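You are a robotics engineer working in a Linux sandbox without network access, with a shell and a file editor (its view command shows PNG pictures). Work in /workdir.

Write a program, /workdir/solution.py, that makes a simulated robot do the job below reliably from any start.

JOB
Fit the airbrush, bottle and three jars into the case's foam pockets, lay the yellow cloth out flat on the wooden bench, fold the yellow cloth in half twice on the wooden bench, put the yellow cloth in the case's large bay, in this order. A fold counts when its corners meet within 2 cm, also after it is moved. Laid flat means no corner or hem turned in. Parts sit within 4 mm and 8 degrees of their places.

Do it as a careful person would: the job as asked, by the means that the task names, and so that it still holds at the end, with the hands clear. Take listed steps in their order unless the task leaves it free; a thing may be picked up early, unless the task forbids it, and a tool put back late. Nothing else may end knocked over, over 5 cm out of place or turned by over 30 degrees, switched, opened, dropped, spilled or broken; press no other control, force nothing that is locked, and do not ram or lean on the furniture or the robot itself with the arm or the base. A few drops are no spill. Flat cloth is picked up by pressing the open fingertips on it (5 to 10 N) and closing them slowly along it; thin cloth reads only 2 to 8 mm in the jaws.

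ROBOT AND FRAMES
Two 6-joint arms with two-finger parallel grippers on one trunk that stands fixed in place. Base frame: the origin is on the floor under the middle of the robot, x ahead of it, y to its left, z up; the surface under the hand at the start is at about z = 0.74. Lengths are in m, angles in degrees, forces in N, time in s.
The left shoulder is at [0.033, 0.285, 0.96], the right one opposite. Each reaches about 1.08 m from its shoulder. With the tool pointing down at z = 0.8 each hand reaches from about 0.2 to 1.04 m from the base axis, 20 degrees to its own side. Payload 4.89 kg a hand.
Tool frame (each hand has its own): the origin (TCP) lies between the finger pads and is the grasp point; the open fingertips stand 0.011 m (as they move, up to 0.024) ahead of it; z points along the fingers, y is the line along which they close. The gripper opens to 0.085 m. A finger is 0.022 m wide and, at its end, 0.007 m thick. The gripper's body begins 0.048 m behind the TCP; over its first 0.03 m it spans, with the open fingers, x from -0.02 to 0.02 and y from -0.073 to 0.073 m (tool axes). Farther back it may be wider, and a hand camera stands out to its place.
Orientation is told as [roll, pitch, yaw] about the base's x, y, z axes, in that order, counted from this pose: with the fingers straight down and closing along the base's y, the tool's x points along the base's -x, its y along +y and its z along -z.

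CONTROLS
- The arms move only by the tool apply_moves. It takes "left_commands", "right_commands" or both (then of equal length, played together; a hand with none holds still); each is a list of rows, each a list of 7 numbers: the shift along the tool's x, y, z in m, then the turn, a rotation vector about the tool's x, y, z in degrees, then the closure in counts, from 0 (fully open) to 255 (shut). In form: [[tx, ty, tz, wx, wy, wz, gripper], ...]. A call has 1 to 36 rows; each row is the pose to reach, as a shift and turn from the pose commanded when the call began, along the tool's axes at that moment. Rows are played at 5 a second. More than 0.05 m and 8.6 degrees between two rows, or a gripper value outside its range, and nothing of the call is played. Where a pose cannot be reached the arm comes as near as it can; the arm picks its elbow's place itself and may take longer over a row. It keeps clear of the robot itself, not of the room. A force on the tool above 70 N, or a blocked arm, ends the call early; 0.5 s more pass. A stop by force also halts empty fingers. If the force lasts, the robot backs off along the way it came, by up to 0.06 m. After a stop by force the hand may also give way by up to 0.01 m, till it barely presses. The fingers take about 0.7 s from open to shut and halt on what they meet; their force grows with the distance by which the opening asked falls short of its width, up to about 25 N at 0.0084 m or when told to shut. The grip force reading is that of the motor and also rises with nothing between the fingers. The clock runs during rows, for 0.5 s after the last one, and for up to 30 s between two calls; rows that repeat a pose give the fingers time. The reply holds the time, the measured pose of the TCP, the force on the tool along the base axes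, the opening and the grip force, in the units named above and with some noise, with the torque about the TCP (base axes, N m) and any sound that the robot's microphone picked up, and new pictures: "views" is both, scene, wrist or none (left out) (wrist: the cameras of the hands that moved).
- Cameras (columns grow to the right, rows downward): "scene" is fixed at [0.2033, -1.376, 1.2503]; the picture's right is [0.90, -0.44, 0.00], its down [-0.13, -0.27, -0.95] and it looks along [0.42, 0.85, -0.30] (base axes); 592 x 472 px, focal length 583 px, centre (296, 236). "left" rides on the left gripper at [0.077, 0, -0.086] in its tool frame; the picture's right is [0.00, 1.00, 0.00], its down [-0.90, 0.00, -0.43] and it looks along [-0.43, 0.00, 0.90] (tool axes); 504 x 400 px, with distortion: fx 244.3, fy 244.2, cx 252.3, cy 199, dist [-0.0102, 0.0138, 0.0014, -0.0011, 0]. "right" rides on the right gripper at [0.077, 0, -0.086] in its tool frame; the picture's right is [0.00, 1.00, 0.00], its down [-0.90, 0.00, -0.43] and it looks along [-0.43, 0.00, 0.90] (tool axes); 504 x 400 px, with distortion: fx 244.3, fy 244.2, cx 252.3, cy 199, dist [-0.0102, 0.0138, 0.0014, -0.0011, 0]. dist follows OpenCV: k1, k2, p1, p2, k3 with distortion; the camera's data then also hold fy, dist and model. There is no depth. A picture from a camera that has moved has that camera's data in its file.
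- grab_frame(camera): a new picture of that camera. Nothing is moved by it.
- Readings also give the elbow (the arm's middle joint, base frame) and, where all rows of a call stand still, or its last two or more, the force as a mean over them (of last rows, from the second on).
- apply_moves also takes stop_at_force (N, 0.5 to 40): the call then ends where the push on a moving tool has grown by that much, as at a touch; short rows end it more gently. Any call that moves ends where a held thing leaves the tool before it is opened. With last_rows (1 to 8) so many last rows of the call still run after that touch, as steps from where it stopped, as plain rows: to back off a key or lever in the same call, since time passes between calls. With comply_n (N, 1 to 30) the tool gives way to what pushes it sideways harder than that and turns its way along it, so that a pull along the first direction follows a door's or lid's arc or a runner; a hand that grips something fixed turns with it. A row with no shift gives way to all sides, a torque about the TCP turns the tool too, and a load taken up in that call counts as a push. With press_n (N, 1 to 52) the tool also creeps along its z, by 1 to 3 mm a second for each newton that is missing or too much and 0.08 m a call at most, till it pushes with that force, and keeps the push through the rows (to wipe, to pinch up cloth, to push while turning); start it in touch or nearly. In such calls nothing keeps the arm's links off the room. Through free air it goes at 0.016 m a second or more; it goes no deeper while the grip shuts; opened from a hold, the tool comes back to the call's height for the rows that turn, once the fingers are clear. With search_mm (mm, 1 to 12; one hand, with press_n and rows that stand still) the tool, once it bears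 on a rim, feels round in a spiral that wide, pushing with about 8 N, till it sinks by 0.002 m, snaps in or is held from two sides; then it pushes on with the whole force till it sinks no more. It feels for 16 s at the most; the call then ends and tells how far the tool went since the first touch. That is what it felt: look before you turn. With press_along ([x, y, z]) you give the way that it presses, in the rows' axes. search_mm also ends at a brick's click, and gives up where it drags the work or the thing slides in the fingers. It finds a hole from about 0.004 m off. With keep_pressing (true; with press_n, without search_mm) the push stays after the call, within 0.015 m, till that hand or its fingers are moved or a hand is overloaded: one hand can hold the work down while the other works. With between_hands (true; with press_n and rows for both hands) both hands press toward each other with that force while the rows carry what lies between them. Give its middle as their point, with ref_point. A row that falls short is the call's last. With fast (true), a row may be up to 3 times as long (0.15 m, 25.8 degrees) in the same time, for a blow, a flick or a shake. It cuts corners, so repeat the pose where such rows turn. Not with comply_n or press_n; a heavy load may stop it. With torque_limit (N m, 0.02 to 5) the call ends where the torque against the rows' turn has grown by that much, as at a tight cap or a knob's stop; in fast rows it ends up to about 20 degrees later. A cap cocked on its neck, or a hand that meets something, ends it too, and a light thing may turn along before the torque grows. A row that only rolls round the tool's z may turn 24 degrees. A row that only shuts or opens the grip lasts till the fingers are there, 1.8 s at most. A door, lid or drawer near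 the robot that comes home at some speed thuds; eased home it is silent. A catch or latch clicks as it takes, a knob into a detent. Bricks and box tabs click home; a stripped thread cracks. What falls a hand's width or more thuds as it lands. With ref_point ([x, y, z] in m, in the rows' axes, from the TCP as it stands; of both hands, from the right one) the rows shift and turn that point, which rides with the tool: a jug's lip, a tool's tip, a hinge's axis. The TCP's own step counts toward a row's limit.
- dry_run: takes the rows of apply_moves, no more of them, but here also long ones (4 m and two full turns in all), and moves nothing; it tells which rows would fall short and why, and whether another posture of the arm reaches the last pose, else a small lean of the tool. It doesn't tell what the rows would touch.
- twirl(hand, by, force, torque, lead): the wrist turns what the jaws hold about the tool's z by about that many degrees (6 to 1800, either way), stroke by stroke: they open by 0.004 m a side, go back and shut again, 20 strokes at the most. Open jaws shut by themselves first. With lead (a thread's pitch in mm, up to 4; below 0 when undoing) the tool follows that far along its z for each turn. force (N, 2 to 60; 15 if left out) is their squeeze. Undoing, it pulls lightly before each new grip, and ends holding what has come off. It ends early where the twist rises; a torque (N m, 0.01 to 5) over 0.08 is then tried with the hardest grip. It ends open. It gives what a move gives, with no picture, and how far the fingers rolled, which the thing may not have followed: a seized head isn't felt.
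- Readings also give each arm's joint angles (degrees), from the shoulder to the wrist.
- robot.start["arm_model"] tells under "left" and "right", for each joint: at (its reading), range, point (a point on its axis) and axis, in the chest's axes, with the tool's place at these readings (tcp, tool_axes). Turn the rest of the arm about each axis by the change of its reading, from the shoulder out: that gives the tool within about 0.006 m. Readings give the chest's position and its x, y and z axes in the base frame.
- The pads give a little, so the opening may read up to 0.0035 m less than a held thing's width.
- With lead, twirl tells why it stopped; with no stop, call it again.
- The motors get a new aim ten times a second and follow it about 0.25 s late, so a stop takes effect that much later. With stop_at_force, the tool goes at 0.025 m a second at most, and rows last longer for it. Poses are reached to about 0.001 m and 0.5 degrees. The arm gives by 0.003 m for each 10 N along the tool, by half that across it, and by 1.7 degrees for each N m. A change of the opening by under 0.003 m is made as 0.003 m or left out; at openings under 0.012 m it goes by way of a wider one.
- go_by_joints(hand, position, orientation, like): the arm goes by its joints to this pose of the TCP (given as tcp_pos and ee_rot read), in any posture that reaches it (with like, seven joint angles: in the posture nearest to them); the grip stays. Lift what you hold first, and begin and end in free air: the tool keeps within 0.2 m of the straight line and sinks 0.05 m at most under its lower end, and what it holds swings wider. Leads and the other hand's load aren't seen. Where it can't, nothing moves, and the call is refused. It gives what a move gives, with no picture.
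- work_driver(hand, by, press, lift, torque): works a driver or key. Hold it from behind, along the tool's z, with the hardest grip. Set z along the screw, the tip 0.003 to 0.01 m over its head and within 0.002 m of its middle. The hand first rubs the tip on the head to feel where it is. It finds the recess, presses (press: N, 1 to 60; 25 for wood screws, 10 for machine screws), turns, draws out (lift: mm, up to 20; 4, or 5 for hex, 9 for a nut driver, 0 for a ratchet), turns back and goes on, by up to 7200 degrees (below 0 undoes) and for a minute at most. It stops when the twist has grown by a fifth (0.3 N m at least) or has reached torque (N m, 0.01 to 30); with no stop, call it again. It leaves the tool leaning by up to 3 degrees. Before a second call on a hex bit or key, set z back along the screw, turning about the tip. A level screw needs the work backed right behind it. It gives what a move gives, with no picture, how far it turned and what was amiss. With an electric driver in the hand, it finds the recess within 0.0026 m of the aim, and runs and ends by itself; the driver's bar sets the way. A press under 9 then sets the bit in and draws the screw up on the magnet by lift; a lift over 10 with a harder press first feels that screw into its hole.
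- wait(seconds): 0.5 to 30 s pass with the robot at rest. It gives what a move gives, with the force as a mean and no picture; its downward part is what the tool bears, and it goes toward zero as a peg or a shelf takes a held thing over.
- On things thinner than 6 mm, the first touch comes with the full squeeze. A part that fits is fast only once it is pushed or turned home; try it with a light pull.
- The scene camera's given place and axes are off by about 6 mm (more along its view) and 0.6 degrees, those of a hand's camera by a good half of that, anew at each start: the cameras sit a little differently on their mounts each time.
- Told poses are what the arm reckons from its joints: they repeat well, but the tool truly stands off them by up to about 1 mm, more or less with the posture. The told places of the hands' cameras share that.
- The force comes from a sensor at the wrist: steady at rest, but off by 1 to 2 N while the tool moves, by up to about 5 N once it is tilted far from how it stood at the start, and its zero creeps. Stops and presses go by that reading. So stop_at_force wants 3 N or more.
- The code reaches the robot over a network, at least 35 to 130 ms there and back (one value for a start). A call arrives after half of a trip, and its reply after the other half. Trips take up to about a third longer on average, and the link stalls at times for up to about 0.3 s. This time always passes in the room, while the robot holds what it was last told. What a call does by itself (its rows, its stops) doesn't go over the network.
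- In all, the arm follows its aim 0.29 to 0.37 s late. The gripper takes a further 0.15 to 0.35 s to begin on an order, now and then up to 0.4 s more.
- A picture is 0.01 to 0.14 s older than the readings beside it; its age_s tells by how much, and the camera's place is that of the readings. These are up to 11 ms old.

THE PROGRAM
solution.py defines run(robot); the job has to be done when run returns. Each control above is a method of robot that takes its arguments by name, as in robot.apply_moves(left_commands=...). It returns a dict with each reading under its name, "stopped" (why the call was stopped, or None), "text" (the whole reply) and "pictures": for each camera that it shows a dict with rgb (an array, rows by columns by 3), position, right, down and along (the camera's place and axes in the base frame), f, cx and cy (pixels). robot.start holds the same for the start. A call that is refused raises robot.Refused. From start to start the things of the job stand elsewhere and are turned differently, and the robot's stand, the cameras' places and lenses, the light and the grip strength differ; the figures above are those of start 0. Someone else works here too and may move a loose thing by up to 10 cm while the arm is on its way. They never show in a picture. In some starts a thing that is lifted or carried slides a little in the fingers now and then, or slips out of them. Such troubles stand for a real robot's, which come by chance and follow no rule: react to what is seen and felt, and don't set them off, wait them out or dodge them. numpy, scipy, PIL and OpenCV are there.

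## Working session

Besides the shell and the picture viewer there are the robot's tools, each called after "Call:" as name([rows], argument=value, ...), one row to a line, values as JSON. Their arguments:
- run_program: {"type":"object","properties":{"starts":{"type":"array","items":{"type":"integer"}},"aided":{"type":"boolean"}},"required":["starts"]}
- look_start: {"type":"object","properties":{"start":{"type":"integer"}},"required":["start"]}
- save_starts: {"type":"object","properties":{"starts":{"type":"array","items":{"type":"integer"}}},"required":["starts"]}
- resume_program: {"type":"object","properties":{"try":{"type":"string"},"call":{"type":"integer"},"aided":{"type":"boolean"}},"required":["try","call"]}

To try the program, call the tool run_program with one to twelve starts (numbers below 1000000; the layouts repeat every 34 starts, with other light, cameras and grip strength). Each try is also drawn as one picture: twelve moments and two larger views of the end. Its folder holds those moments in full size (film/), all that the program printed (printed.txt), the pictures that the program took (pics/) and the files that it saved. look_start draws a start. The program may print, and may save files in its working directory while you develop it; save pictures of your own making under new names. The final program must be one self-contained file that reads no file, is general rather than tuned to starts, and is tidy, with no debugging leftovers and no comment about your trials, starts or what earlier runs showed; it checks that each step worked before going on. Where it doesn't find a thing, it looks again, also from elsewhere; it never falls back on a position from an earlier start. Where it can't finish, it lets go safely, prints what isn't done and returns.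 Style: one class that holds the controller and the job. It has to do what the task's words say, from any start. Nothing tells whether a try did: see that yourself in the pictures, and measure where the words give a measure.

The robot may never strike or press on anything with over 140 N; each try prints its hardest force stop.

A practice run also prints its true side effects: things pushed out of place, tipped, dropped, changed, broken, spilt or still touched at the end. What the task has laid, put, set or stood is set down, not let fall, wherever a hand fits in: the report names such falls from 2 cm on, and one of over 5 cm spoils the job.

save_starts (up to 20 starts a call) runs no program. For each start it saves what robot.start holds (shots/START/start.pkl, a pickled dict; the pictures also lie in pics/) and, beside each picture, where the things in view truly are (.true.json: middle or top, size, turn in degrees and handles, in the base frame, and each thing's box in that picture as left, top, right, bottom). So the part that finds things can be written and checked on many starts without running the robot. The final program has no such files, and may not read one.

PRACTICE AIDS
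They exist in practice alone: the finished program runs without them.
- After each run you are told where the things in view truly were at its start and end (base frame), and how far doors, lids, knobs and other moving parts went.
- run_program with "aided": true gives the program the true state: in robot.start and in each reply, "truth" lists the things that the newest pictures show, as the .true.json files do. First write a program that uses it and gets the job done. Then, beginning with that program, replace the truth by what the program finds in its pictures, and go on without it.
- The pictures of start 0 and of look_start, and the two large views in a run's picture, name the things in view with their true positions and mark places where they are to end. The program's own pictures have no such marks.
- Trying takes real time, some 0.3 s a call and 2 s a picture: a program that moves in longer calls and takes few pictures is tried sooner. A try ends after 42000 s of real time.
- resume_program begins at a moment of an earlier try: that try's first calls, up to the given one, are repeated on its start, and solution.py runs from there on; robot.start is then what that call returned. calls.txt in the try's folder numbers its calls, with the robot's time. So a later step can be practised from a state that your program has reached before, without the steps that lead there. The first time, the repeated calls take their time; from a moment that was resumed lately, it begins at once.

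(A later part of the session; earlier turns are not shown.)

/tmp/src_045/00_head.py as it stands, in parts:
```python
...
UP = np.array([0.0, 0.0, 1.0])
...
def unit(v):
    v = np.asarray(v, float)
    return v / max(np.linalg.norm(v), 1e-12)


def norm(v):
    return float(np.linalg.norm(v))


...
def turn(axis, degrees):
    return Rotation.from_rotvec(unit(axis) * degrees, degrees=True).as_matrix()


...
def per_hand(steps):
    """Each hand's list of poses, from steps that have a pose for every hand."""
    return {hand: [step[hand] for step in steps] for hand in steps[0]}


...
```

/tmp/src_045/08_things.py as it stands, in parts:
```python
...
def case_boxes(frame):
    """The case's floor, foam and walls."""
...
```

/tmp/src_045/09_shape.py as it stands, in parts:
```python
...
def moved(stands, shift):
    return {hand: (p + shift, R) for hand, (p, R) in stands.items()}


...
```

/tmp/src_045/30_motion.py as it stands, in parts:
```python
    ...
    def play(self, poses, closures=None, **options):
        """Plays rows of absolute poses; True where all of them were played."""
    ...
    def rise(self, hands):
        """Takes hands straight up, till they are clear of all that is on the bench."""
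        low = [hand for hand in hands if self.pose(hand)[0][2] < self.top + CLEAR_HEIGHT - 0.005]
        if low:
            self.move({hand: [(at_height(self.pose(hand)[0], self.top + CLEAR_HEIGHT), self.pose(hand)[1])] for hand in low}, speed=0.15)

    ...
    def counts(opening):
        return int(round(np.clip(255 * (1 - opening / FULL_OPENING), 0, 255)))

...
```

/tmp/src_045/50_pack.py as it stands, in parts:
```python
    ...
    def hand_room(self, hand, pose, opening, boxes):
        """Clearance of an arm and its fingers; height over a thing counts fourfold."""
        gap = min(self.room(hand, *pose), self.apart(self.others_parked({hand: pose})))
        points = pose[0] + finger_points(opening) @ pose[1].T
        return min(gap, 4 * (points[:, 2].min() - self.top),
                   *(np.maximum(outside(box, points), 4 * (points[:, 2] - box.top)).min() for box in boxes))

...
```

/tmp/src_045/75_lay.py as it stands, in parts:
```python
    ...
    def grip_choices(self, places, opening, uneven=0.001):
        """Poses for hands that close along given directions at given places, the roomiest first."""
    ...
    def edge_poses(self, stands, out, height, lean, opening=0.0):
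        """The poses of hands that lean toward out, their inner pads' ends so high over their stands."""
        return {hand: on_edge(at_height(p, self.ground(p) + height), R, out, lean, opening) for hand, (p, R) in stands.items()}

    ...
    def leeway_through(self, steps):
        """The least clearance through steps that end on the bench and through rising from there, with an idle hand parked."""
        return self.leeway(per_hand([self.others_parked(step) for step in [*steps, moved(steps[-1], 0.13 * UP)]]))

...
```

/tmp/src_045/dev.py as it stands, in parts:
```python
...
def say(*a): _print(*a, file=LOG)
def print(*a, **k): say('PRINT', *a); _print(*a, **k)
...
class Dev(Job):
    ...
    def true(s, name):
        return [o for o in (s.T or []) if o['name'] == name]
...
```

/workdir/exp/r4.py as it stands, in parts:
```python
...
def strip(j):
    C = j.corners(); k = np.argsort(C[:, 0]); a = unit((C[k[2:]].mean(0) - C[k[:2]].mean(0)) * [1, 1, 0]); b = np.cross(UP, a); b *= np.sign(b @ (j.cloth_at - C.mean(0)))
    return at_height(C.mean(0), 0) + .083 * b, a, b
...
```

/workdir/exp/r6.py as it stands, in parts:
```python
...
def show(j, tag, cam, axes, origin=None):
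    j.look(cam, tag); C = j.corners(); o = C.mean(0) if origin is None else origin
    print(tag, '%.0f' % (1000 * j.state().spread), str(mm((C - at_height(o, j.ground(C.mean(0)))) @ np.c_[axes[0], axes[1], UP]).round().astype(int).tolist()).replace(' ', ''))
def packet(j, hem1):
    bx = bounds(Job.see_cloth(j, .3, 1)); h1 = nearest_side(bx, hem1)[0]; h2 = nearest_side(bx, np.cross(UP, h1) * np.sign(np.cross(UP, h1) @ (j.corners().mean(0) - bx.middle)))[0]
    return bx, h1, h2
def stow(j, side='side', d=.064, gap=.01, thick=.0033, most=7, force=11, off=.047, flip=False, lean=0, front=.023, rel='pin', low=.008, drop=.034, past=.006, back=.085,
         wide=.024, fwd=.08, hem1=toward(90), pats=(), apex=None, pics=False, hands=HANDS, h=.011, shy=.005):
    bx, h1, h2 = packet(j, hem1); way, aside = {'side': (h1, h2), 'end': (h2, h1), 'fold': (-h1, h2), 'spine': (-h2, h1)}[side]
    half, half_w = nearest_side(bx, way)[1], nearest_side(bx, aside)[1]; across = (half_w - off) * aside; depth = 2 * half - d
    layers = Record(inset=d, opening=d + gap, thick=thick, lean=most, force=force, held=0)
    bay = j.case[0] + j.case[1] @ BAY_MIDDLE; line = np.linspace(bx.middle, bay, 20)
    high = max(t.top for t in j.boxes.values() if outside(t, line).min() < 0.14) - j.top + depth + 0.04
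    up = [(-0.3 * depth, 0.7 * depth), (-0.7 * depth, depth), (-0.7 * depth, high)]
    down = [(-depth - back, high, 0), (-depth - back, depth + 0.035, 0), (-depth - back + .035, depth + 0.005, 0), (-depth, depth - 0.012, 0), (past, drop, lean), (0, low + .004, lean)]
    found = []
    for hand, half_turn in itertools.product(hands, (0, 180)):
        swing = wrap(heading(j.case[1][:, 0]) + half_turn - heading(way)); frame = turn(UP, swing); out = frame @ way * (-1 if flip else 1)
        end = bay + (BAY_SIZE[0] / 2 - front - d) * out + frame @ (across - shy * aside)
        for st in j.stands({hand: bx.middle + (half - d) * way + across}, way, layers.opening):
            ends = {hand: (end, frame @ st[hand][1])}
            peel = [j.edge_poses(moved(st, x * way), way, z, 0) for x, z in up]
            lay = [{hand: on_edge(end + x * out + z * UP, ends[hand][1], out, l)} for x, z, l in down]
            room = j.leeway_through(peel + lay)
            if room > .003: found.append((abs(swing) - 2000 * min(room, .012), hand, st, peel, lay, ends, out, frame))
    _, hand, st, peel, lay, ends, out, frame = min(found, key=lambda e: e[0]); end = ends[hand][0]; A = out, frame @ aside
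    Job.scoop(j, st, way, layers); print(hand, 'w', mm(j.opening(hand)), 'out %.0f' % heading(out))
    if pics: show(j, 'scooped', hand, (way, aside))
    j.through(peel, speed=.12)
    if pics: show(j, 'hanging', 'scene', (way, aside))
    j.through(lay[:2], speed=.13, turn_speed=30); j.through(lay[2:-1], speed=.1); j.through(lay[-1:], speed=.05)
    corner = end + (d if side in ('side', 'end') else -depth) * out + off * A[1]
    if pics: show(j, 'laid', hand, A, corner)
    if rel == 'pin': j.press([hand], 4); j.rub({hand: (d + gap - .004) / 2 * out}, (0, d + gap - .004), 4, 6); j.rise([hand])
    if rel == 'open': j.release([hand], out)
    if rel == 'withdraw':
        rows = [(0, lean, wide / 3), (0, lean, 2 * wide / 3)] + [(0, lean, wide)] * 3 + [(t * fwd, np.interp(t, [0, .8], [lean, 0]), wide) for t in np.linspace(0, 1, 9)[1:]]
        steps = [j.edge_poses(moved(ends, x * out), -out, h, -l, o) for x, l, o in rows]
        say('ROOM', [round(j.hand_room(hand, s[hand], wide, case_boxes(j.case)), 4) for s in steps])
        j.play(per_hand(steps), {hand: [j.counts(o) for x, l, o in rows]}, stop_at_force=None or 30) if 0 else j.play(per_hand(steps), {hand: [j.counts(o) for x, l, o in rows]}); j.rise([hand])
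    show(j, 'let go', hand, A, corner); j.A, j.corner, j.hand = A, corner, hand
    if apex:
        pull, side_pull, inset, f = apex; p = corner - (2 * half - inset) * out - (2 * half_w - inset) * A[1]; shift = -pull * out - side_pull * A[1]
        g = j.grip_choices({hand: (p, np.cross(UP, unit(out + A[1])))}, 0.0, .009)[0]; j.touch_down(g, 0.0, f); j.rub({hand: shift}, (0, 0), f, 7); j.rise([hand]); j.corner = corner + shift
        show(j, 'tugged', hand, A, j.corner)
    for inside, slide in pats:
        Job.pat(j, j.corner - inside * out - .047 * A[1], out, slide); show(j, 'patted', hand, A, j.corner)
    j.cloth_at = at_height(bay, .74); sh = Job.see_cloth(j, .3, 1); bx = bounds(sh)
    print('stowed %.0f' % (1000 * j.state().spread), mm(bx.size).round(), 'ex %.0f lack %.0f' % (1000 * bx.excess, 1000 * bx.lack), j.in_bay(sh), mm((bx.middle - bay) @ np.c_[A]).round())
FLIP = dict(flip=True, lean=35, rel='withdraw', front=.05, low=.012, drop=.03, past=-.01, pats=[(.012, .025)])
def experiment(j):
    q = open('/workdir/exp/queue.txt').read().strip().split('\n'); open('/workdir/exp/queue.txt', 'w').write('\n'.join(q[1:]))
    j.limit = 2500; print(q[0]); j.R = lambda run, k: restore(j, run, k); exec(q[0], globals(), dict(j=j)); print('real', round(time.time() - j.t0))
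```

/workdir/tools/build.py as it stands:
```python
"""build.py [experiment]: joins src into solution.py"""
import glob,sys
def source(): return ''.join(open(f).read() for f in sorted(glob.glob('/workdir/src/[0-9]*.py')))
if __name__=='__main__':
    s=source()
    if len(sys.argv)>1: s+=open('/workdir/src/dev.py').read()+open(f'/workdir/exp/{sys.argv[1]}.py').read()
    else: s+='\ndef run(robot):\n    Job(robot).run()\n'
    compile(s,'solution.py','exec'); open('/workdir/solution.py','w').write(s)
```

Call:
resume_program(try="045_start86", call=423, aided=true)

```text
start 86: the program ran to its end; ended at 760 s after 3 calls; force stops 0; side effects: none; picture: runs/049_start86/film.png
truly, at the start (base frame, m): airbrush case middle [0.619, -0.172, 0.755], turned -172.0 degrees; airbrush middle [0.528, 0.446, 0.755], turned -66.0 degrees; mixing jar middle [0.611, 0.467, 0.771], turned -44.0 degrees; mixing jar middle [0.69, 0.508, 0.771], turned -143.0 degrees; mixing jar middle [0.592, 0.564, 0.771], turned 2.0 degrees; cleaner bottle middle [0.699, 0.422, 0.79], turned 12.0 degrees; yellow cloth middle [0.684, 0.16, 0.763], its own corners [[0.663, 0.143, 0.741], [0.71, 0.026, 0.76], [0.729, 0.264, 0.764], [0.687, 0.293, 0.741]], 24% lying open; wooden bench top [0.795, 0.145, 0.74], turned -90.0 degrees; case's large bay top [0.627, -0.237, 0.744], turned -172.0 degrees; airbrush board middle [0.588, 0.474, 0.744], turned -66.0 degrees; teal club t-shirt middle [0.897, 0.532, 0.784], its own corners (two of the hem, then the upper outer ends) [[0.803, 0.524, 0.743], [0.908, 0.551, 0.742], [0.816, 0.404, 0.752], [0.828, 0.592, 0.741]], the middle of its top edge [1.007, 0.501, 0.744], 12% lying open
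truly, at the end (base frame, m): airbrush case middle [0.625, -0.209, 0.755], turned -173.0 degrees; airbrush middle [0.612, -0.079, 0.759], turned -172.0 degrees; mixing jar middle [0.704, -0.132, 0.775], turned 113.0 degrees; mixing jar middle [0.593, -0.146, 0.775], turned 29.0 degrees; mixing jar middle [0.648, -0.139, 0.775], turned 160.0 degrees; cleaner bottle middle [0.533, -0.151, 0.794], turned -176.0 degrees; yellow cloth middle [0.683, 0.106, 0.744], its own corners [[0.756, 0.182, 0.741], [0.761, 0.187, 0.748], [0.758, 0.186, 0.744], [0.76, 0.188, 0.742]], 26% lying open; wooden bench top [0.795, 0.145, 0.74], turned -90.0 degrees; case's large bay top [0.633, -0.274, 0.744], turned -173.0 degrees; hut roof middle [0.718, -0.595, 0.772], turned -90.0 degrees
j.R('045_start86',91); stow(j, side='spine', off=.055, pics=True, front=.016)
ERR ValueError('min() iterable argument is empty')
```

Call:
resume_program(try="045_start86", call=423, aided=true)

```text
start 86: the program ran to its end; ended at 810 s after 27 calls; force stops 0; side effects: none; picture: runs/050_start86/film.png
truly, at the start (base frame, m): airbrush case middle [0.619, -0.172, 0.755], turned -172.0 degrees; airbrush middle [0.528, 0.446, 0.755], turned -66.0 degrees; mixing jar middle [0.611, 0.467, 0.771], turned -44.0 degrees; mixing jar middle [0.69, 0.508, 0.771], turned -143.0 degrees; mixing jar middle [0.592, 0.564, 0.771], turned 2.0 degrees; cleaner bottle middle [0.699, 0.422, 0.79], turned 12.0 degrees; yellow cloth middle [0.684, 0.16, 0.763], its own corners [[0.663, 0.143, 0.741], [0.71, 0.026, 0.76], [0.729, 0.264, 0.764], [0.687, 0.293, 0.741]], 24% lying open; wooden bench top [0.795, 0.145, 0.74], turned -90.0 degrees; case's large bay top [0.627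, -0.237, 0.744], turned -172.0 degrees; airbrush board middle [0.588, 0.474, 0.744], turned -66.0 degrees; teal club t-shirt middle [0.897, 0.532, 0.784], its own corners (two of the hem, then the upper outer ends) [[0.803, 0.524, 0.743], [0.908, 0.551, 0.742], [0.816, 0.404, 0.752], [0.828, 0.592, 0.741]], the middle of its top edge [1.007, 0.501, 0.744], 12% lying open
truly, at the end (base frame, m): airbrush case middle [0.625, -0.209, 0.755], turned -173.0 degrees; airbrush middle [0.612, -0.079, 0.759], turned -172.0 degrees; mixing jar middle [0.704, -0.132, 0.775], turned 113.0 degrees; mixing jar middle [0.593, -0.146, 0.775], turned 29.0 degrees; mixing jar middle [0.648, -0.139, 0.775], turned 160.0 degrees; cleaner bottle middle [0.533, -0.151, 0.794], turned -176.0 degrees; yellow cloth middle [0.612, -0.295, 0.754], its own corners [[0.704, -0.325, 0.745], [0.714, -0.321, 0.75], [0.715, -0.321, 0.747], [0.717, -0.318, 0.745]], 22% lying open; wooden bench top [0.795, 0.145, 0.74], turned -90.0 degrees; case's large bay top [0.633, -0.274, 0.744], turned -173.0 degrees; airbrush board middle [0.573, 0.508, 0.744], turned -66.0 degrees; hut roof middle [0.718, -0.595, 0.772], turned -90.0 degrees
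j.R('045_start86',91); stow(j, off=.018, pics=True)
right w 6.0 out 7
scooped 16 [[-1,-2,13],[1,3,27],[0,1,29],[0,-2,21]]
hanging 16 [[1,-2,240],[0,3,255],[-1,0,256],[0,-2,249]]
laid 18 [[-62,-17,7],[-62,-12,24],[-63,-16,24],[-63,-16,17]]
let go 15 [[-29,-22,1],[-18,-25,6],[-17,-25,3],[-15,-27,1]]
stowed 15 [162. 165.] ex 6 lack 22 False [-28.  18.]
real 316
```

```bash
cd /workdir; grep -h "TIME" runs/04[6-9]_start86/dev.txt runs/050_start86/dev.txt; rm -f v/a.png; MID=1 H=150 S=330 N=5 timeout 200 python3 tools/t_zoom.py 048:86:1,2,3,4,5 050:86:1,2,3,4,5 047:86:1
```

```text
TIME 188 {'apply_moves': 166, 'wait': 17, 'grab_frame': 5} cpu 2 pictures 7
TIME 212 {'apply_moves': 209, 'wait': 2, 'grab_frame': 1} cpu 1 pictures 2
TIME 288 {'apply_moves': 256, 'wait': 26, 'grab_frame': 5} cpu 2 pictures 6
TIME 4 {'apply_moves': 2, 'wait': 1, 'grab_frame': 1} cpu 1 pictures 1
TIME 316 {'apply_moves': 285, 'wait': 24, 'grab_frame': 5} cpu 2 pictures 6
```

View /workdir/v/a.png

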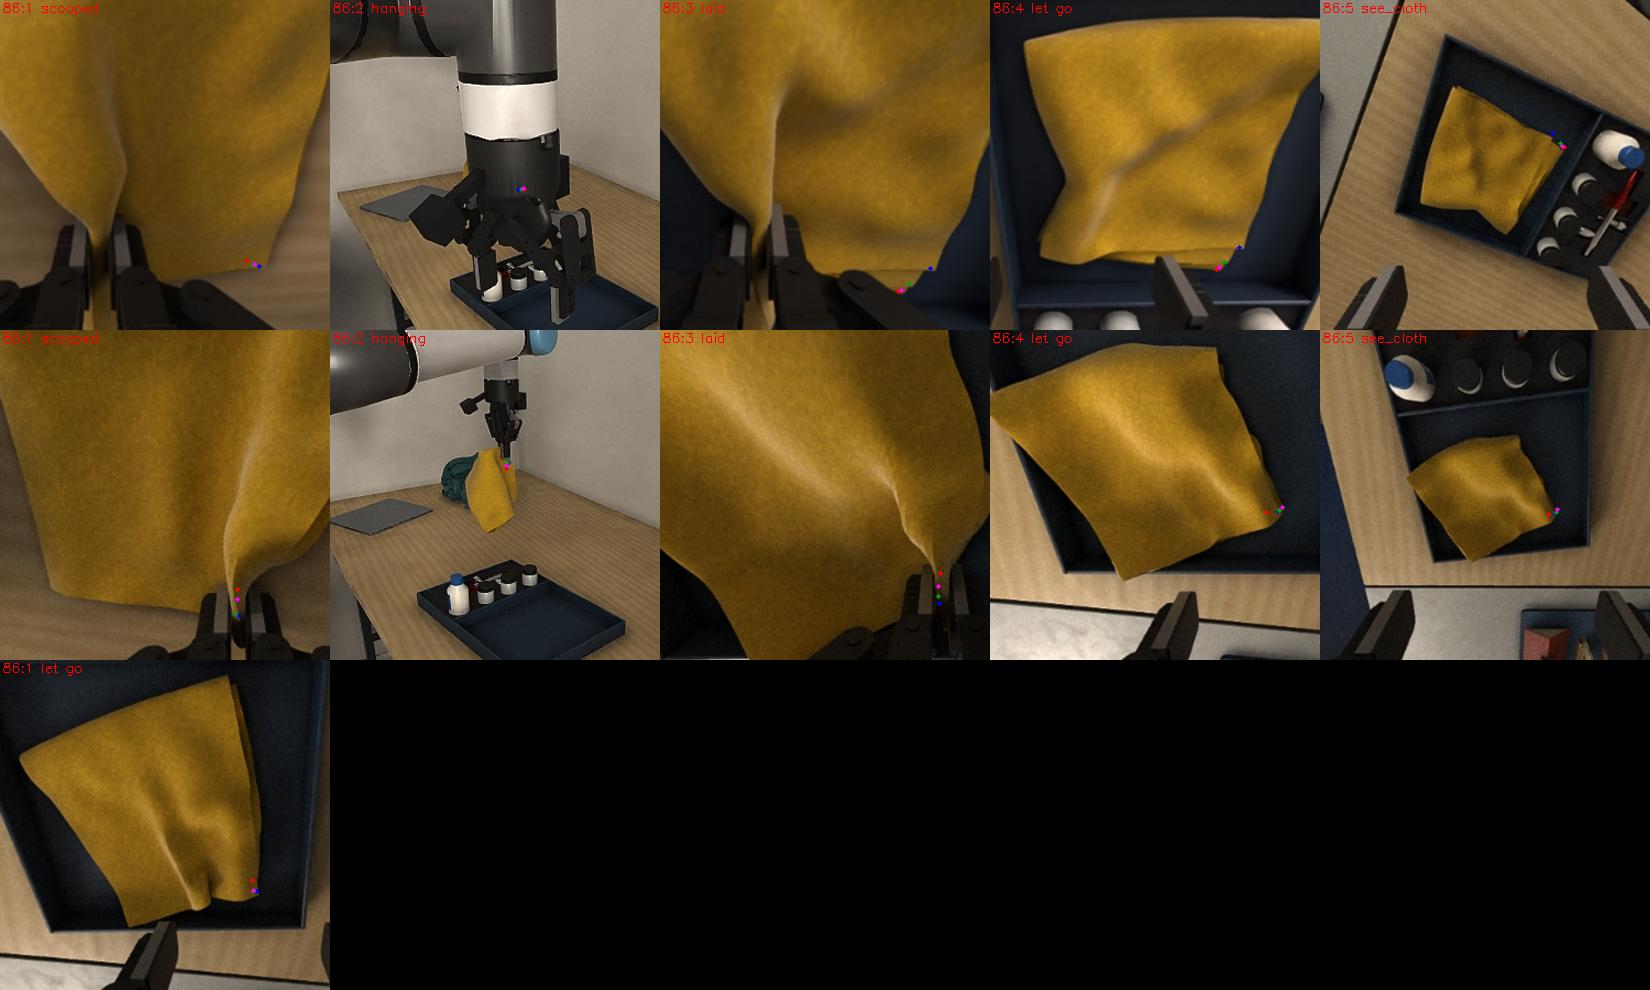

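```bash
cd /workdir; ls shots | tr '\n' ' '; python3 - <<'EOF'
import json,glob,numpy as np
for s in range(24):
    try: T={o['name']:o for o in json.load(open(f'shots/{s}/pics/000_scene.true.json'))['things']}
    except Exception as e: print(s,'none'); continue
    c=T['airbrush case']; y=np.radians(c['yaw']); b=np.array(c['centre'][:2])+.066*np.array([-np.sin(y),np.cos(y)])
    print(s,np.round(c['centre'][:2],3),round(c['yaw']),'bay',b.round(3),'left reach %.2f'%np.linalg.norm(b-[.06,.42]),'near %.2f'%(T['wooden bench']['top'][0]-.395))
EOF
grep -n "def finger_points" -A12 src/*.py
```

```text
0 1 10 11 12 13 14 15 16 17 18 19 2 20 21 22 23 3 34 35 36 37 38 39 4 40 41 42 43 44 45 46 47 48 49 5 50 51 52 53 6 7 8 9 0 [ 0.612 -0.297] 159 bay [ 0.588 -0.359] left reach 0.94 near 0.40
1 [ 0.598 -0.149] 5 bay [ 0.592 -0.083] left reach 0.73 near 0.35
2 [ 0.455 -0.26 ] -176 bay [ 0.46  -0.326] left reach 0.85 near 0.25
3 [ 0.515 -0.246] -14 bay [ 0.531 -0.182] left reach 0.76 near 0.30
4 [ 0.549 -0.249] -4 bay [ 0.554 -0.183] left reach 0.78 near 0.35
5 [ 0.651 -0.158] -155 bay [ 0.679 -0.218] left reach 0.89 near 0.45
6 [ 0.675 -0.267] 177 bay [ 0.672 -0.333] left reach 0.97 near 0.45
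7 [ 0.685 -0.194] 175 bay [ 0.679 -0.26 ] left reach 0.92 near 0.45
8 [ 0.465 -0.162] 11 bay [ 0.452 -0.097] left reach 0.65 near 0.25
9 [ 0.574 -0.137] -1 bay [ 0.575 -0.071] left reach 0.71 near 0.30
10 [ 0.676 -0.232] 168 bay [ 0.662 -0.297] left reach 0.94 near 0.45
11 [ 0.512 -0.269] -165 bay [ 0.529 -0.333] left reach 0.89 near 0.30
12 [ 0.681 -0.431] -158 bay [ 0.706 -0.492] left reach 1.12 near 0.45
13 [ 0.608 -0.224] -106 bay [ 0.671 -0.242] left reach 0.90 near 0.40
14 [ 0.566 -0.315] -161 bay [ 0.587 -0.377] left reach 0.96 near 0.35
15 [ 0.509 -0.21 ] -87 bay [ 0.575 -0.207] left reach 0.81 near 0.30
16 [ 0.602 -0.236] 177 bay [ 0.599 -0.302] left reach 0.90 near 0.45
17 [ 0.581 -0.252] -165 bay [ 0.598 -0.316] left reach 0.91 near 0.35
18 [ 0.619 -0.172] -172 bay [ 0.628 -0.237] left reach 0.87 near 0.40
19 [ 0.609 -0.337] 173 bay [ 0.601 -0.403] left reach 0.98 near 0.35
20 [ 0.621 -0.295] -167 bay [ 0.636 -0.359] left reach 0.97 near 0.45
21 [ 0.48  -0.062] 10 bay [0.469 0.003] left reach 0.58 near 0.25
22 [ 0.531 -0.233] 171 bay [ 0.521 -0.298] left reach 0.85 near 0.30
23 [ 0.581 -0.298] 178 bay [ 0.579 -0.364] left reach 0.94 near 0.30
src/06_colour.py:58:def finger_points(opening):
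src/06_colour.py-59-    """Points spread over the fingers and their links, in tool axes."""
src/06_colour.py-60-    sections = [(0, 0.011, 0.007), (0.012, 0.011, 0.009), (0.025, 0.011, 0.013), (0.036, 0.011, 0.016), (0.046, 0.019, 0.03), (0.06, 0.019, 0.033)]
src/06_colour.py-61-    return np.array([(x, side * (opening / 2 + y), finger_reach(opening) - back) for back, wide, thick in sections
src/06_colour.py-62-                     for x in (-wide, 0, wide) for y in (0, thick / 2, thick) for side in (1, -1)])
src/06_colour.py-63-
src/06_colour.py-64-
src/06_colour.py-65-def disc(radius):
src/06_colour.py-66-    return cv2.getStructuringElement(cv2.MORPH_ELLIPSE, (2 * radius + 1, 2 * radius + 1))
src/06_colour.py-67-
src/06_colour.py-68-
src/06_colour.py-69-def opened(mask, radius):
src/06_colour.py-70-    return cv2.morphologyEx(mask.astype(np.uint8), cv2.MORPH_OPEN, disc(radius)) > 0
```

```bash
cd /workdir; ls runs | tail -3; cat exp/queue.txt; grep -vE "^  look" runs/047_start86/dev.txt | cut -c1-200 | tail -16
```

```text
048_start86
049_start86
050_start86
Traceback (most recent call last):
  File "solution.py", line 2475, in run
    experiment(j)
    ~~~~~~~~~~^^^
  File "solution.py", line 2547, in experiment
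    j.limit = 2500; print(q[0]); j.R = lambda run, k: restore(j, run, k); exec(q[0], globals(), dict(j=j)); print('real', round(time.time() - j.t0))
                                                                          ~~~~^^^^^^^^^^^^^^^^^^^^^^^^^^^^
  File "<string>", line 1, in <module>
  File "solution.py", line 2538, in stow
    g = j.grip_choices({hand: (p, np.cross(UP, unit(out + A[1])))}, 0.0, .009)[0]; j.touch_down(g, 0.0, f); j.rub({hand: shift}, (0, 0), f, 7); j.rise([hand]); j.corner = corner + shift
        ~~~~~~~~~~~~~~~~~~~~~~~~~~~~~~~~~~~~~~~~~~~~~~~~~~~~~~~~~~~~~~~~~~~~~~^^^
IndexError: list index out of range

PRINT ERR IndexError('list index out of range')
TIME 212 {'apply_moves': 209, 'wait': 2, 'grab_frame': 1} cpu 1 pictures 2
MEM 138
```

```bash
cd /workdir; python3 - <<'EOF'
s=open('exp/r6.py').read()
s=s.replace("""            room = j.leeway_through(peel + lay)
""","""            room = j.leeway_through(peel + lay + ([j.edge_poses(moved(ends, fwd * out), -out, h2, -lean, wide)] if rel == 'slip' else []))
            say('OPTION', hand, half_turn, round(swing), round(room, 3))
""").replace("h=.011, shy=.005):","h=.011, shy=.005, h2=.026, rows=9):").replace("bx, h1, h2 = packet(j, hem1); way, aside = {'side': (h1, h2), 'end': (h2, h1), 'fold': (-h1, h2), 'spine': (-h2, h1)}[side]","bx, a1, a2 = packet(j, hem1); way, aside = {'side': (a1, a2), 'end': (a2, a1), 'fold': (-a1, a2), 'spine': (-a2, a1)}[side]")
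s=s.replace("""    show(j, 'let go',""","""    if rel == 'slip':
        plan = [(0, h, wide / 3), (0, h, 2 * wide / 3)] + [(0, h, wide)] * 2 + [(t * fwd, np.interp(t, [0, .4], [h, h2]), wide) for t in np.linspace(0, 1, rows)[1:]]
        steps = [j.edge_poses(moved(ends, x * out), -out, z, -lean, o) for x, z, o in plan]
        say('ROOM', [round(float(j.hand_room(hand, s[hand], wide, case_boxes(j.case))), 4) for s in steps])
        cut = 4 + rows // 2 if pics else 0
        for a, b in ((0, cut), (cut, 99)):
            if b: j.play(per_hand(steps[a:b]), {hand: [j.counts(o) for x, z, o in plan[a:b]]})
            if b and b < 99: show(j, 'halfway', hand, A, corner)
        j.rise([hand])
    show(j, 'let go',""")
s=s.replace("""g = j.grip_choices({hand: (p, np.cross(UP, unit(out + A[1])))}, 0.0, .009)[0];""","""g = [g for yaw in (90, 45, 135, 0, 20, 160) for g in j.grip_choices({hand: (p, turn(UP, yaw) @ unit(out + A[1]))}, 0.0, .009)][0];""")
s=s.replace("def experiment(j):","SLIP = dict(rel='slip', lean=45, low=.012, drop=.03, past=-.004, h=.014, h2=.026, wide=.026, fwd=.07, front=.035)\ndef experiment(j):")
open('exp/r6.py','w').write(s)
EOF
cat > exp/queue.txt <<'EOF'
j.R('045_start86',91); stow(j, **SLIP, pics=True)
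j.R('045_start86',91); stow(j, front=.02, apex=(.038,.012,.008,5), shy=-.004)
EOF
python3 tools/build.py r6
```

```text
(no output)
```

Call:
resume_program(try="045_start86", call=423, aided=true)

```text
start 86: the program ran to its end; ended at 760 s after 3 calls; force stops 0; side effects: none; picture: runs/051_start86/film.png
truly, at the start (base frame, m): airbrush case middle [0.619, -0.172, 0.755], turned -172.0 degrees; airbrush middle [0.528, 0.446, 0.755], turned -66.0 degrees; mixing jar middle [0.611, 0.467, 0.771], turned -44.0 degrees; mixing jar middle [0.69, 0.508, 0.771], turned -143.0 degrees; mixing jar middle [0.592, 0.564, 0.771], turned 2.0 degrees; cleaner bottle middle [0.699, 0.422, 0.79], turned 12.0 degrees; yellow cloth middle [0.684, 0.16, 0.763], its own corners [[0.663, 0.143, 0.741], [0.71, 0.026, 0.76], [0.729, 0.264, 0.764], [0.687, 0.293, 0.741]], 24% lying open; wooden bench top [0.795, 0.145, 0.74], turned -90.0 degrees; case's large bay top [0.627, -0.237, 0.744], turned -172.0 degrees; airbrush board middle [0.588, 0.474, 0.744], turned -66.0 degrees; teal club t-shirt middle [0.897, 0.532, 0.784], its own corners (two of the hem, then the upper outer ends) [[0.803, 0.524, 0.743], [0.908, 0.551, 0.742], [0.816, 0.404, 0.752], [0.828, 0.592, 0.741]], the middle of its top edge [1.007, 0.501, 0.744], 12% lying open
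truly, at the end (base frame, m): airbrush case middle [0.625, -0.209, 0.755], turned -173.0 degrees; airbrush middle [0.612, -0.079, 0.759], turned -172.0 degrees; mixing jar middle [0.704, -0.132, 0.775], turned 113.0 degrees; mixing jar middle [0.593, -0.146, 0.775], turned 29.0 degrees; mixing jar middle [0.648, -0.139, 0.775], turned 160.0 degrees; cleaner bottle middle [0.533, -0.151, 0.794], turned -176.0 degrees; yellow cloth middle [0.683, 0.106, 0.744], its own corners [[0.756, 0.182, 0.741], [0.761, 0.187, 0.748], [0.758, 0.186, 0.744], [0.76, 0.188, 0.742]], 26% lying open; wooden bench top [0.795, 0.145, 0.74], turned -90.0 degrees; case's large bay top [0.633, -0.274, 0.744], turned -173.0 degrees; hut roof middle [0.718, -0.595, 0.772], turned -90.0 degrees
j.R('045_start86',91); stow(j, **SLIP, pics=True)
ERR ValueError('min() iterable argument is empty')
```

Call:
resume_program(try="045_start86", call=423, aided=true)

```text
start 86: the program ran to its end; ended at 798 s after 18 calls; force stops 0; side effects: none; picture: runs/052_start86/film.png
truly, at the start (base frame, m): airbrush case middle [0.619, -0.172, 0.755], turned -172.0 degrees; airbrush middle [0.528, 0.446, 0.755], turned -66.0 degrees; mixing jar middle [0.611, 0.467, 0.771], turned -44.0 degrees; mixing jar middle [0.69, 0.508, 0.771], turned -143.0 degrees; mixing jar middle [0.592, 0.564, 0.771], turned 2.0 degrees; cleaner bottle middle [0.699, 0.422, 0.79], turned 12.0 degrees; yellow cloth middle [0.684, 0.16, 0.763], its own corners [[0.663, 0.143, 0.741], [0.71, 0.026, 0.76], [0.729, 0.264, 0.764], [0.687, 0.293, 0.741]], 24% lying open; wooden bench top [0.795, 0.145, 0.74], turned -90.0 degrees; case's large bay top [0.627, -0.237, 0.744], turned -172.0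 degrees; airbrush board middle [0.588, 0.474, 0.744], turned -66.0 degrees; teal club t-shirt middle [0.897, 0.532, 0.784], its own corners (two of the hem, then the upper outer ends) [[0.803, 0.524, 0.743], [0.908, 0.551, 0.742], [0.816, 0.404, 0.752], [0.828, 0.592, 0.741]], the middle of its top edge [1.007, 0.501, 0.744], 12% lying open
truly, at the end (base frame, m): airbrush case middle [0.625, -0.209, 0.755], turned -173.0 degrees; airbrush middle [0.612, -0.079, 0.759], turned -172.0 degrees; mixing jar middle [0.704, -0.132, 0.775], turned 113.0 degrees; mixing jar middle [0.593, -0.146, 0.775], turned 29.0 degrees; mixing jar middle [0.648, -0.139, 0.775], turned 160.0 degrees; cleaner bottle middle [0.533, -0.151, 0.794], turned -176.0 degrees; yellow cloth middle [0.627, -0.283, 0.75], its own corners [[0.708, -0.335, 0.745], [0.718, -0.34, 0.755], [0.715, -0.341, 0.747], [0.715, -0.339, 0.745]], 25% lying open; wooden bench top [0.795, 0.145, 0.74], turned -90.0 degrees; case's large bay top [0.633, -0.274, 0.744], turned -173.0 degrees; hut roof middle [0.718, -0.595, 0.772], turned -90.0 degrees; end wall middle [0.79, -0.595, 0.776], turned -90.0 degrees; airbrush board middle [0.573, 0.508, 0.744], turned -66.0 degrees; door wall middle [0.842, -0.595, 0.776], turned -90.0 degrees; hut parts board middle [0.82, -0.595, 0.75], turned -90.0 degrees; end wall middle [0.894, -0.595, 0.776], turned -90.0 degrees; window wall middle [0.946, -0.595, 0.776], turned -90.0 degrees
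j.R('045_start86',91); stow(j, front=.02, apex=(.038,.012,.008,5), shy=-.004)
right w 7.5 out 7
let go 15 [[-29,-20,1],[-20,-14,11],[-23,-14,3],[-22,-16,1]]
ERR IndexError('list index out of range')
```

```bash
cd /workdir; grep OPTION runs/051_start86/dev.txt; cat tools/dry2.py | head -60; grep -n "def on_edge" -B1 -A4 src/09_shape.py | head -3
```

```text
OPTION left 0 96 -1.0
OPTION left 0 96 -1.0
OPTION left 180 -84 -1.0
OPTION left 180 -84 -1.0
OPTION right 0 96 -0.012
OPTION right 0 96 -1.0
OPTION right 180 -84 -0.012
OPTION right 180 -84 -0.012
"""Plans the whole cloth job on a kinematic stand-in with made-up cloth shapes."""
exec(open('/workdir/tools/lib.py').read()); from fake import Fake; import time,traceback
def poly_shape(C):
    C=np.array(C)*[1,1,0]; rim=along_lines(np.stack([C,np.roll(C,-1,0)],1),.0016)[0]
    g=np.stack(np.mgrid[0:1.3:SHAPE_STEP,-.7:.7:SHAPE_STEP,0:1],-1)[:,:,0]; m=np.zeros(g.shape[:2],np.uint8)
    cv2.fillPoly(m,[np.int32((C[:,:2]+[0,.7])/SHAPE_STEP)[:,::-1]],1); m=m>0
    return Record(rim=rim,sure=np.ones(len(rim),bool),inner=g[m],middle=g[m].mean(0),area=m.sum()*SHAPE_STEP**2,shade=lambda p:0*p[...,0])
def rect_at(mid,yaw,l,w): return mid+np.array([(1,1,0),(-1,1,0),(-1,-1,0),(1,-1,0)])*[l/2,w/2,0]@turn(UP,yaw).T
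hanging_tip=lambda v,r:Record(length=.41,grip=np.array([-.07,-.01,.388]),along=toward(85),miss=0)
ROT=float(os.environ.get('ROT',0)); AGAIN=int(os.environ.get('AGAIN',0))
yellow=lambda v:np.ones(5000,bool)
class Dry(Job):
    def __init__(s,n):
        super().__init__(Fake(n)); T=things(n); get=lambda k:[o for o in T if o['name']==k][0]; b=get('wooden bench')['top']
        s.bench=Record(near=b[0]-.395,far=b[0]+.395,left=b[1]+.595,right=b[1]-.595); o=get('airbrush case')
        s.case=at_height(o['centre'],.74),turn(UP,o['yaw']); s.boxes['case']=box_at(o['centre'],o['yaw'],CASE_SIZE,.7715)
        o=get('airbrush board'); s.boxes['board']=box_at(o['centre'],o['yaw'],BOARD_SIZE,.748); s.boxes['shirt']=box_at([b[0]+.11,b[1]+.387],0,[.25,.26],.792,.1)
        s.homes={k:x.middle for k,x in s.boxes.items()}; s.packed=set(range(5)); s.cloth_at=at_height(get('yellow cloth')['centre'],.74)
        s.C=s.cloth_at+.08*RING; s.out=[]; s.n=0; s.bad=[]; s.state=0
    def survey(s): pass
    def check_case(s,*a): return True
    def draw_flat(s,sh):
        ok=super().draw_flat(sh); s.out.append(f'draw{int(ok)}')
        if ok: s.C=rect_at(s.cloth_at,heading(s.drawn[-1].way),.333,.333); s.out.append(f'free {1000*s.free(np.array(poly_shape(s.C).rim)).min():.0f}')
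        return ok
    def tug(s,side,*a):
        m=s.cloth_at; ok=super().tug(side,*a); s.out.append(f"tug{int(ok)}"+f"/{1000*norm(s.cloth_at-m):.0f}"*ok)
        if ok: s.C=rect_at(s.cloth_at,heading(s.pose('left')[0]-s.pose('right')[0]),.333,.333); s.out.append(f'free {1000*s.free(np.array(poly_shape(s.C).rim)).min():.0f}')
        return ok
    def scoop(s,*a): super().scoop(*a); return True
    def pat(s,*a): n=s.reading['clock']; super().pat(*a); s.out.append('pat' if s.reading['clock']>n else 'NOPAT')
    def fold_again(s,sh,sp):
        b=bounds(sh); r=super().fold_again(sh,sp); s.out.append('turn %s'%(r and round(heading(-r[1]))))
        if r: s.C=rect_at(b.middle-.0835*r[1],heading(r[1]),.168,.168)
        return r
    def stow(s,sh,sp):
        p=s.plan_stow(bounds(sh),sp); r=super().stow(sh,sp); s.out.append('stow '+str(p and (list(p.stands)[0][0],round(heading(p.frame[:,0])),round(wrap(heading(p.out)-heading(s.case[1][:,0]))))))
        if r: s.C=rect_at(s.cloth_at,heading(r[1]),.168,.168)
        return r
    def look(s,c): return Record(origin=np.zeros(3),axes=np.eye(3),seen=True)
    def see_cloth(s,*a,**k):
        hand,(pose,)=s.over(s.cloth_at,s.top+(a[0] if a else .41),(-.01,)); s.come({hand:pose},FULL_OPENING); return poly_shape(s.C)
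    def push(s,name,away): m=s.boxes[name].middle; super().push(name,away); s.out.append('P'+name[0])
    def drag(s,lay):
        super().drag(lay); f=sys._getframe(1).f_code.co_name; o=toward(lay.out); a=toward(lay.out+90); back=lay.end-lay.depth*o
        s.out.append(f"{f[:4]}{len(lay.hold)}:{lay.out:.0f}/{lay.swing:.0f}{'L'*(lay.lean>0)} {1000*getattr(lay,'gap',0):.0f}")
        if f=='open_out': s.C=[lay.end+.233*a,lay.end-.233*a,*([lay.end-.228*o-.043*a,lay.end-.18*o,lay.end-.228*o+.043*a] if os.environ.get('TWIN') else [lay.end-.233*o])]
        if f=='spread':
            s.n+=1; s.C=rect_at(lay.end+(-.05)*o,lay.out+ROT,.308,.333)
            if s.n==1 and AGAIN: C=s.C; s.C=[c for i in range(4) for c in ([C[i]] if i!=2 else [C[i]+.1*unit(C[i-1]-C[i]),C[i]+.1*unit(C[(i+1)%4]-C[i])])]
        if f=='fold_once': s.C=rect_at(back+.0825*o,lay.out,.167,.335)
    def play(s,poses,closures=None,**o):
        lee=s.leeway(poses)
        n='/'.join(sys._getframe(k).f_code.co_name for k in((2,3,4) if lee>-.5 else (3,4,5,6)))
        if lee<.003 and 'push' not in n: s.bad.append((n,round(lee,3)))
        return super().play(poses,closures,**o)
import signal
_p=print
def print(*a,**k):
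    if a[0]!='trying again:': _p(*a,**k)
147-
148:def on_edge(edge, R, out, lean, opening=0.0):
149-    """The pose of a hand that is leaned toward out, with the end of its other side's pad at edge."""
```

```bash
cd /workdir; cat > tools/dry6.py <<'EOF'
"""dry6.py RUN_START LOOK: runs the queue's lines on a stand-in that always shows that look"""
import sys,os,pickle,traceback
sys.path.insert(0,'/workdir/tools'); import lib; from fake import Fake
run,k=sys.argv[1],int(sys.argv[2]); e=lib.log(run)[k]; os.makedirs('/tmp/dry6',exist_ok=True); os.chdir('/tmp/dry6')
G={}; exec(open('/workdir/solution.py').read(),G)
pic={**e['pic'],'rgb':e['pic']['rgb']}
class F(Fake):
    def grab_frame(s,camera): return dict(pictures={camera:pic},truth=e['truth'],text='',stopped=None)
class J(G['Dev']):
    def look(s,camera,tag=''):
        s.T=e['truth']; s.log.append(tag); return G['add_colours'](G['remounted'](G['as_view'](pic),e['mount']),e['wood']) if 0 else s.view
for line in open('/workdir/exp/queue.txt').read().strip().split('\n'):
    r=F(int(run.split('start')[1])%34); r.r.update(e['reading']); r.start.update(e['reading']); j=J(r); j.limit=999
    j.wood[e['cam']]=e['wood']; j.mount[e['cam']]=e['mount']; j.view=G['Job'].look(j,e['cam']); j.R=lambda run,k:G['restore'](j,run,k)
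    try: exec(line,G,dict(j=j)); print('ok')
    except Exception: print(traceback.format_exc()[-400:])
os.system("grep -E 'OPTION|ROOM|lee -' dev.txt | sed -E 's/.*\\] ([a-z_]+ [a-z_<>]+ lee)/\\1/' | cut -c1-170")
EOF
python3 - <<'EOF'
s=open('exp/r6.py').read()
s=s.replace("if room > .003: found","if room > least: found").replace("rows=9):","rows=9, least=.003):").replace("front=.035)","front=.035, least=-.016)")
open('exp/r6.py','w').write(s)
EOF
cat > exp/queue.txt <<'EOF'
j.R('045_start86',91); stow(j, **SLIP, pics=True)
j.R('045_start86',91); stow(j, front=.02, apex=(.038,.012,.008,5), shy=-.004)
EOF
python3 tools/build.py r6; timeout 200 python3 tools/dry6.py 045_start86 91 2>&1 | grep -vE "^(scooped|hanging|laid|halfway|let go)" | cut -c1-200
```

```text
OPTION left 0 96 -1.0
OPTION left 0 96 -1.0
OPTION left 180 -84 -1.0
OPTION left 180 -84 -1.0
OPTION right 0 96 -0.012
OPTION right 0 96 -1.0
OPTION right 180 -84 -0.012
OPTION right 180 -84 -0.012
move through lee -0.012 
ROOM [-0.011, -0.008, -0.0052, -0.0052, -0.0014, 0.0023, 0.0065, 0.0096, 0.0137, 0.0191, 0.0222, 0.0135]
stow <module> lee -0.011 
OPTION left 0 96 -1.0
OPTION left 0 96 -1.0
OPTION left 180 -84 -1.0
OPTION left 180 -84 -1.0
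OPTION right 0 96 0.04
OPTION right 0 96 -1.0
OPTION right 180 -84 0.04
OPTION right 180 -84 0.04
right w 2.0 out 7
stowed 10 [169.  31.] ex 3 lack 4 False [  90. -302.]
ok
right w 2.0 out 7
Traceback (most recent call last):
  File "/workdir/tools/dry6.py", line 15, in <module>
    try: exec(line,G,dict(j=j)); print('ok')
         ~~~~^^^^^^^^^^^^^^^^^^
  File "<string>", line 1, in <module>
  File "<string>", line 2548, in stow
IndexError: list index out of range
```

```bash
cd /workdir; sed -i 's/itertools.product(hands, (0, 180))/itertools.product(hands, turns)/; s/least=.003):/least=.003, turns=(0, 180)):/' exp/r6.py
cat > exp/queue.txt <<'EOF'
j.R('045_start86',91); stow(j, **SLIP, pics=True)
j.R('045_start86',91); stow(j, front=.02, apex=(.038,.012,.008,5), shy=-.004, turns=[0])
EOF
python3 tools/build.py r6; timeout 200 python3 tools/dry6.py 045_start86 91 2>&1 | grep -E "^(ok|Trace|.*Error)" | cut -c1-200
```

```text
ok
ok
```

Call:
resume_program(try="045_start86", call=423, aided=true)

```text
start 86: the program ran to its end; ended at 805 s after 29 calls; force stops 0; side effects: none; picture: runs/053_start86/film.png
truly, at the start (base frame, m): airbrush case middle [0.619, -0.172, 0.755], turned -172.0 degrees; airbrush middle [0.528, 0.446, 0.755], turned -66.0 degrees; mixing jar middle [0.611, 0.467, 0.771], turned -44.0 degrees; mixing jar middle [0.69, 0.508, 0.771], turned -143.0 degrees; mixing jar middle [0.592, 0.564, 0.771], turned 2.0 degrees; cleaner bottle middle [0.699, 0.422, 0.79], turned 12.0 degrees; yellow cloth middle [0.684, 0.16, 0.763], its own corners [[0.663, 0.143, 0.741], [0.71, 0.026, 0.76], [0.729, 0.264, 0.764], [0.687, 0.293, 0.741]], 24% lying open; wooden bench top [0.795, 0.145, 0.74], turned -90.0 degrees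; case's large bay top [0.627, -0.237, 0.744], turned -172.0 degrees; airbrush board middle [0.588, 0.474, 0.744], turned -66.0 degrees; teal club t-shirt middle [0.897, 0.532, 0.784], its own corners (two of the hem, then the upper outer ends) [[0.803, 0.524, 0.743], [0.908, 0.551, 0.742], [0.816, 0.404, 0.752], [0.828, 0.592, 0.741]], the middle of its top edge [1.007, 0.501, 0.744], 12% lying open
truly, at the end (base frame, m): airbrush case middle [0.625, -0.209, 0.755], turned -173.0 degrees; airbrush middle [0.612, -0.079, 0.759], turned -172.0 degrees; mixing jar middle [0.704, -0.132, 0.775], turned 113.0 degrees; mixing jar middle [0.593, -0.146, 0.775], turned 29.0 degrees; mixing jar middle [0.648, -0.139, 0.775], turned 160.0 degrees; cleaner bottle middle [0.533, -0.151, 0.794], turned -176.0 degrees; yellow cloth middle [0.606, -0.286, 0.754], its own corners [[0.697, -0.322, 0.745], [0.711, -0.322, 0.75], [0.708, -0.323, 0.746], [0.711, -0.316, 0.745]], 23% lying open; wooden bench top [0.795, 0.145, 0.74], turned -90.0 degrees; case's large bay top [0.633, -0.274, 0.744], turned -173.0 degrees; airbrush board middle [0.573, 0.508, 0.744], turned -66.0 degrees; hut roof middle [0.718, -0.595, 0.772], turned -90.0 degrees
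j.R('045_start86',91); stow(j, **SLIP, pics=True)
right w 8.1 out 7
scooped 19 [[-3,-2,16],[6,0,33],[-1,1,30],[-3,2,26]]
hanging 19 [[-2,-2,244],[6,0,262],[-2,0,258],[-2,1,254]]
laid 21 [[-62,-14,12],[-43,-14,21],[-51,-11,22],[-56,-15,18]]
halfway 39 [[-24,-26,1],[-23,-15,38],[-21,-15,27],[-20,-20,27]]
let go 15 [[-23,-26,1],[-9,-24,6],[-12,-24,2],[-9,-30,1]]
stowed 15 [160. 170.] ex 9 lack 19 False [-34.  14.]
real 210
```

Call:
resume_program(try="045_start86", call=423, aided=true)

```text
start 86: the program ran to its end; ended at 817 s after 29 calls; force stops 0; side effects: none; picture: runs/054_start86/film.png
truly, at the start (base frame, m): airbrush case middle [0.619, -0.172, 0.755], turned -172.0 degrees; airbrush middle [0.528, 0.446, 0.755], turned -66.0 degrees; mixing jar middle [0.611, 0.467, 0.771], turned -44.0 degrees; mixing jar middle [0.69, 0.508, 0.771], turned -143.0 degrees; mixing jar middle [0.592, 0.564, 0.771], turned 2.0 degrees; cleaner bottle middle [0.699, 0.422, 0.79], turned 12.0 degrees; yellow cloth middle [0.684, 0.16, 0.763], its own corners [[0.663, 0.143, 0.741], [0.71, 0.026, 0.76], [0.729, 0.264, 0.764], [0.687, 0.293, 0.741]], 24% lying open; wooden bench top [0.795, 0.145, 0.74], turned -90.0 degrees; case's large bay top [0.627, -0.237, 0.744], turned -172.0 degrees; airbrush board middle [0.588, 0.474, 0.744], turned -66.0 degrees; teal club t-shirt middle [0.897, 0.532, 0.784], its own corners (two of the hem, then the upper outer ends) [[0.803, 0.524, 0.743], [0.908, 0.551, 0.742], [0.816, 0.404, 0.752], [0.828, 0.592, 0.741]], the middle of its top edge [1.007, 0.501, 0.744], 12% lying open
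truly, at the end (base frame, m): airbrush case middle [0.625, -0.209, 0.755], turned -173.0 degrees; airbrush middle [0.613, -0.079, 0.759], turned -172.0 degrees; mixing jar middle [0.704, -0.132, 0.775], turned 113.0 degrees; mixing jar middle [0.593, -0.146, 0.775], turned 29.0 degrees; mixing jar middle [0.649, -0.139, 0.775], turned 160.0 degrees; cleaner bottle middle [0.534, -0.152, 0.794], turned -176.0 degrees; yellow cloth middle [0.662, -0.279, 0.749], its own corners [[0.572, -0.229, 0.745], [0.568, -0.232, 0.752], [0.564, -0.226, 0.747], [0.562, -0.229, 0.745]], 25% lying open; wooden bench top [0.795, 0.145, 0.74], turned -90.0 degrees; case's large bay top [0.634, -0.274, 0.744], turned -173.0 degrees; airbrush board middle [0.573, 0.508, 0.744], turned -66.0 degrees; hut roof middle [0.718, -0.595, 0.772], turned -90.0 degrees
j.R('045_start86',91); stow(j, front=.02, apex=(.038,.012,.008,5), shy=-.004, turns=[0])
right w 7.5 out -173
let go 14 [[-29,-20,1],[-21,-12,9],[-24,-13,4],[-24,-15,1]]
tugged 10 [[-3,-25,1],[1,-28,8],[5,-21,3],[7,-24,1]]
stowed 10 [168. 167.] ex 5 lack 10 True [-33.  -9.]
real 284
```

```bash
cd /workdir; rm -f v/a.png; MID=1 H=150 S=330 N=3 timeout 200 python3 tools/t_zoom.py 054:86:1,2,3 053:86:4,5,6; grep -vE "^  look|OPTION" runs/054_start86/dev.txt | cut -c1-200 | tail -16
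```

```text
   [14 792/189] r [0.5959, -0.2354, 0.7718] [0.2, -0.3, 96.8] w=0.0069 F=[-0.8, 0.3, 3.4] T=[-0.04, -0.02, -0.06] press stow lee 0.040 
   [15 795/210] r [0.5637, -0.24, 0.7623] [-0.8, -0.2, 96.8] w=0.0711 F=[2.4, 1.2, 9.4] T=[0.06, -0.38, -0.01] rub stow lee 0.025 
   [16 797/216] r [0.5638, -0.2391, 0.8851] [0.2, -0.1, 96.8] w=0.0705 F=[0.0, -0.1, -0.9] move rise lee 0.031 
PRINT let go 14 [[-29,-20,1],[-21,-12,9],[-24,-13,4],[-24,-15,1]]
   [19 802/222] l [0.4194, 0.4199, 1.0204] [-0.2, -0.3, -45.2] w=0.0852 F=[0.2, 0.7, -0.2] | r [0.7075, -0.3395, 0.8897] [-0.1, 0.1, -37.7] w=0.0 F=[-0.2, 0.2, -0.9] move hurry lee 0.102 
   [20 804/225] r [0.7081, -0.3396, 0.7928] [-0.1, 0.1, -38.1] w=0.0 F=[-0.4, 0.4, -0.9] move come lee 0.053 
   [21 806/232] r [0.708, -0.3396, 0.7743] [-0.1, 0.1, -38.1] w=0.0 F=[-0.3, -0.6, -0.4] move touch_down lee 0.034 
   [22 808/247] r [0.7081, -0.3396, 0.7724] [0.2, -0.2, -38.1] w=0.0 F=[-1.1, -0.4, 3.9] T=[0.06, -0.08, 0.01] press touch_down lee 0.035 
   [23 811/270] r [0.7463, -0.3466, 0.7711] [0.1, -0.1, -38.1] w=0.0 F=[-3.3, 0.0, 2.4] T=[-0.01, -0.07, 0.02] rub stow lee 0.033 
   [24 813/278] r [0.7465, -0.3464, 0.8887] [0.1, -0.2, -38.1] w=0.0 F=[-0.3, 0.4, -1.2] move rise lee 0.047 
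PRINT tugged 10 [[-3,-25,1],[1,-28,8],[5,-21,3],[7,-24,1]]
   [27 816/282] l [0.4209, 0.42, 1.0194] [0.2, 0.4, -45.2] w=0.0852 F=[0.5, 0.3, 0.1] | r [0.6235, -0.2706, 1.0401] [0.0, -0.2, -30.1] w=0.0852 F=[-0.4, -0.1, -1.4] move hurry lee 0.173 
PRINT stowed 10 [168. 167.] ex 5 lack 10 True [-33.  -9.]
PRINT real 284
TIME 284 {'apply_moves': 275, 'wait': 4, 'grab_frame': 3} cpu 2 pictures 4
MEM 141
```

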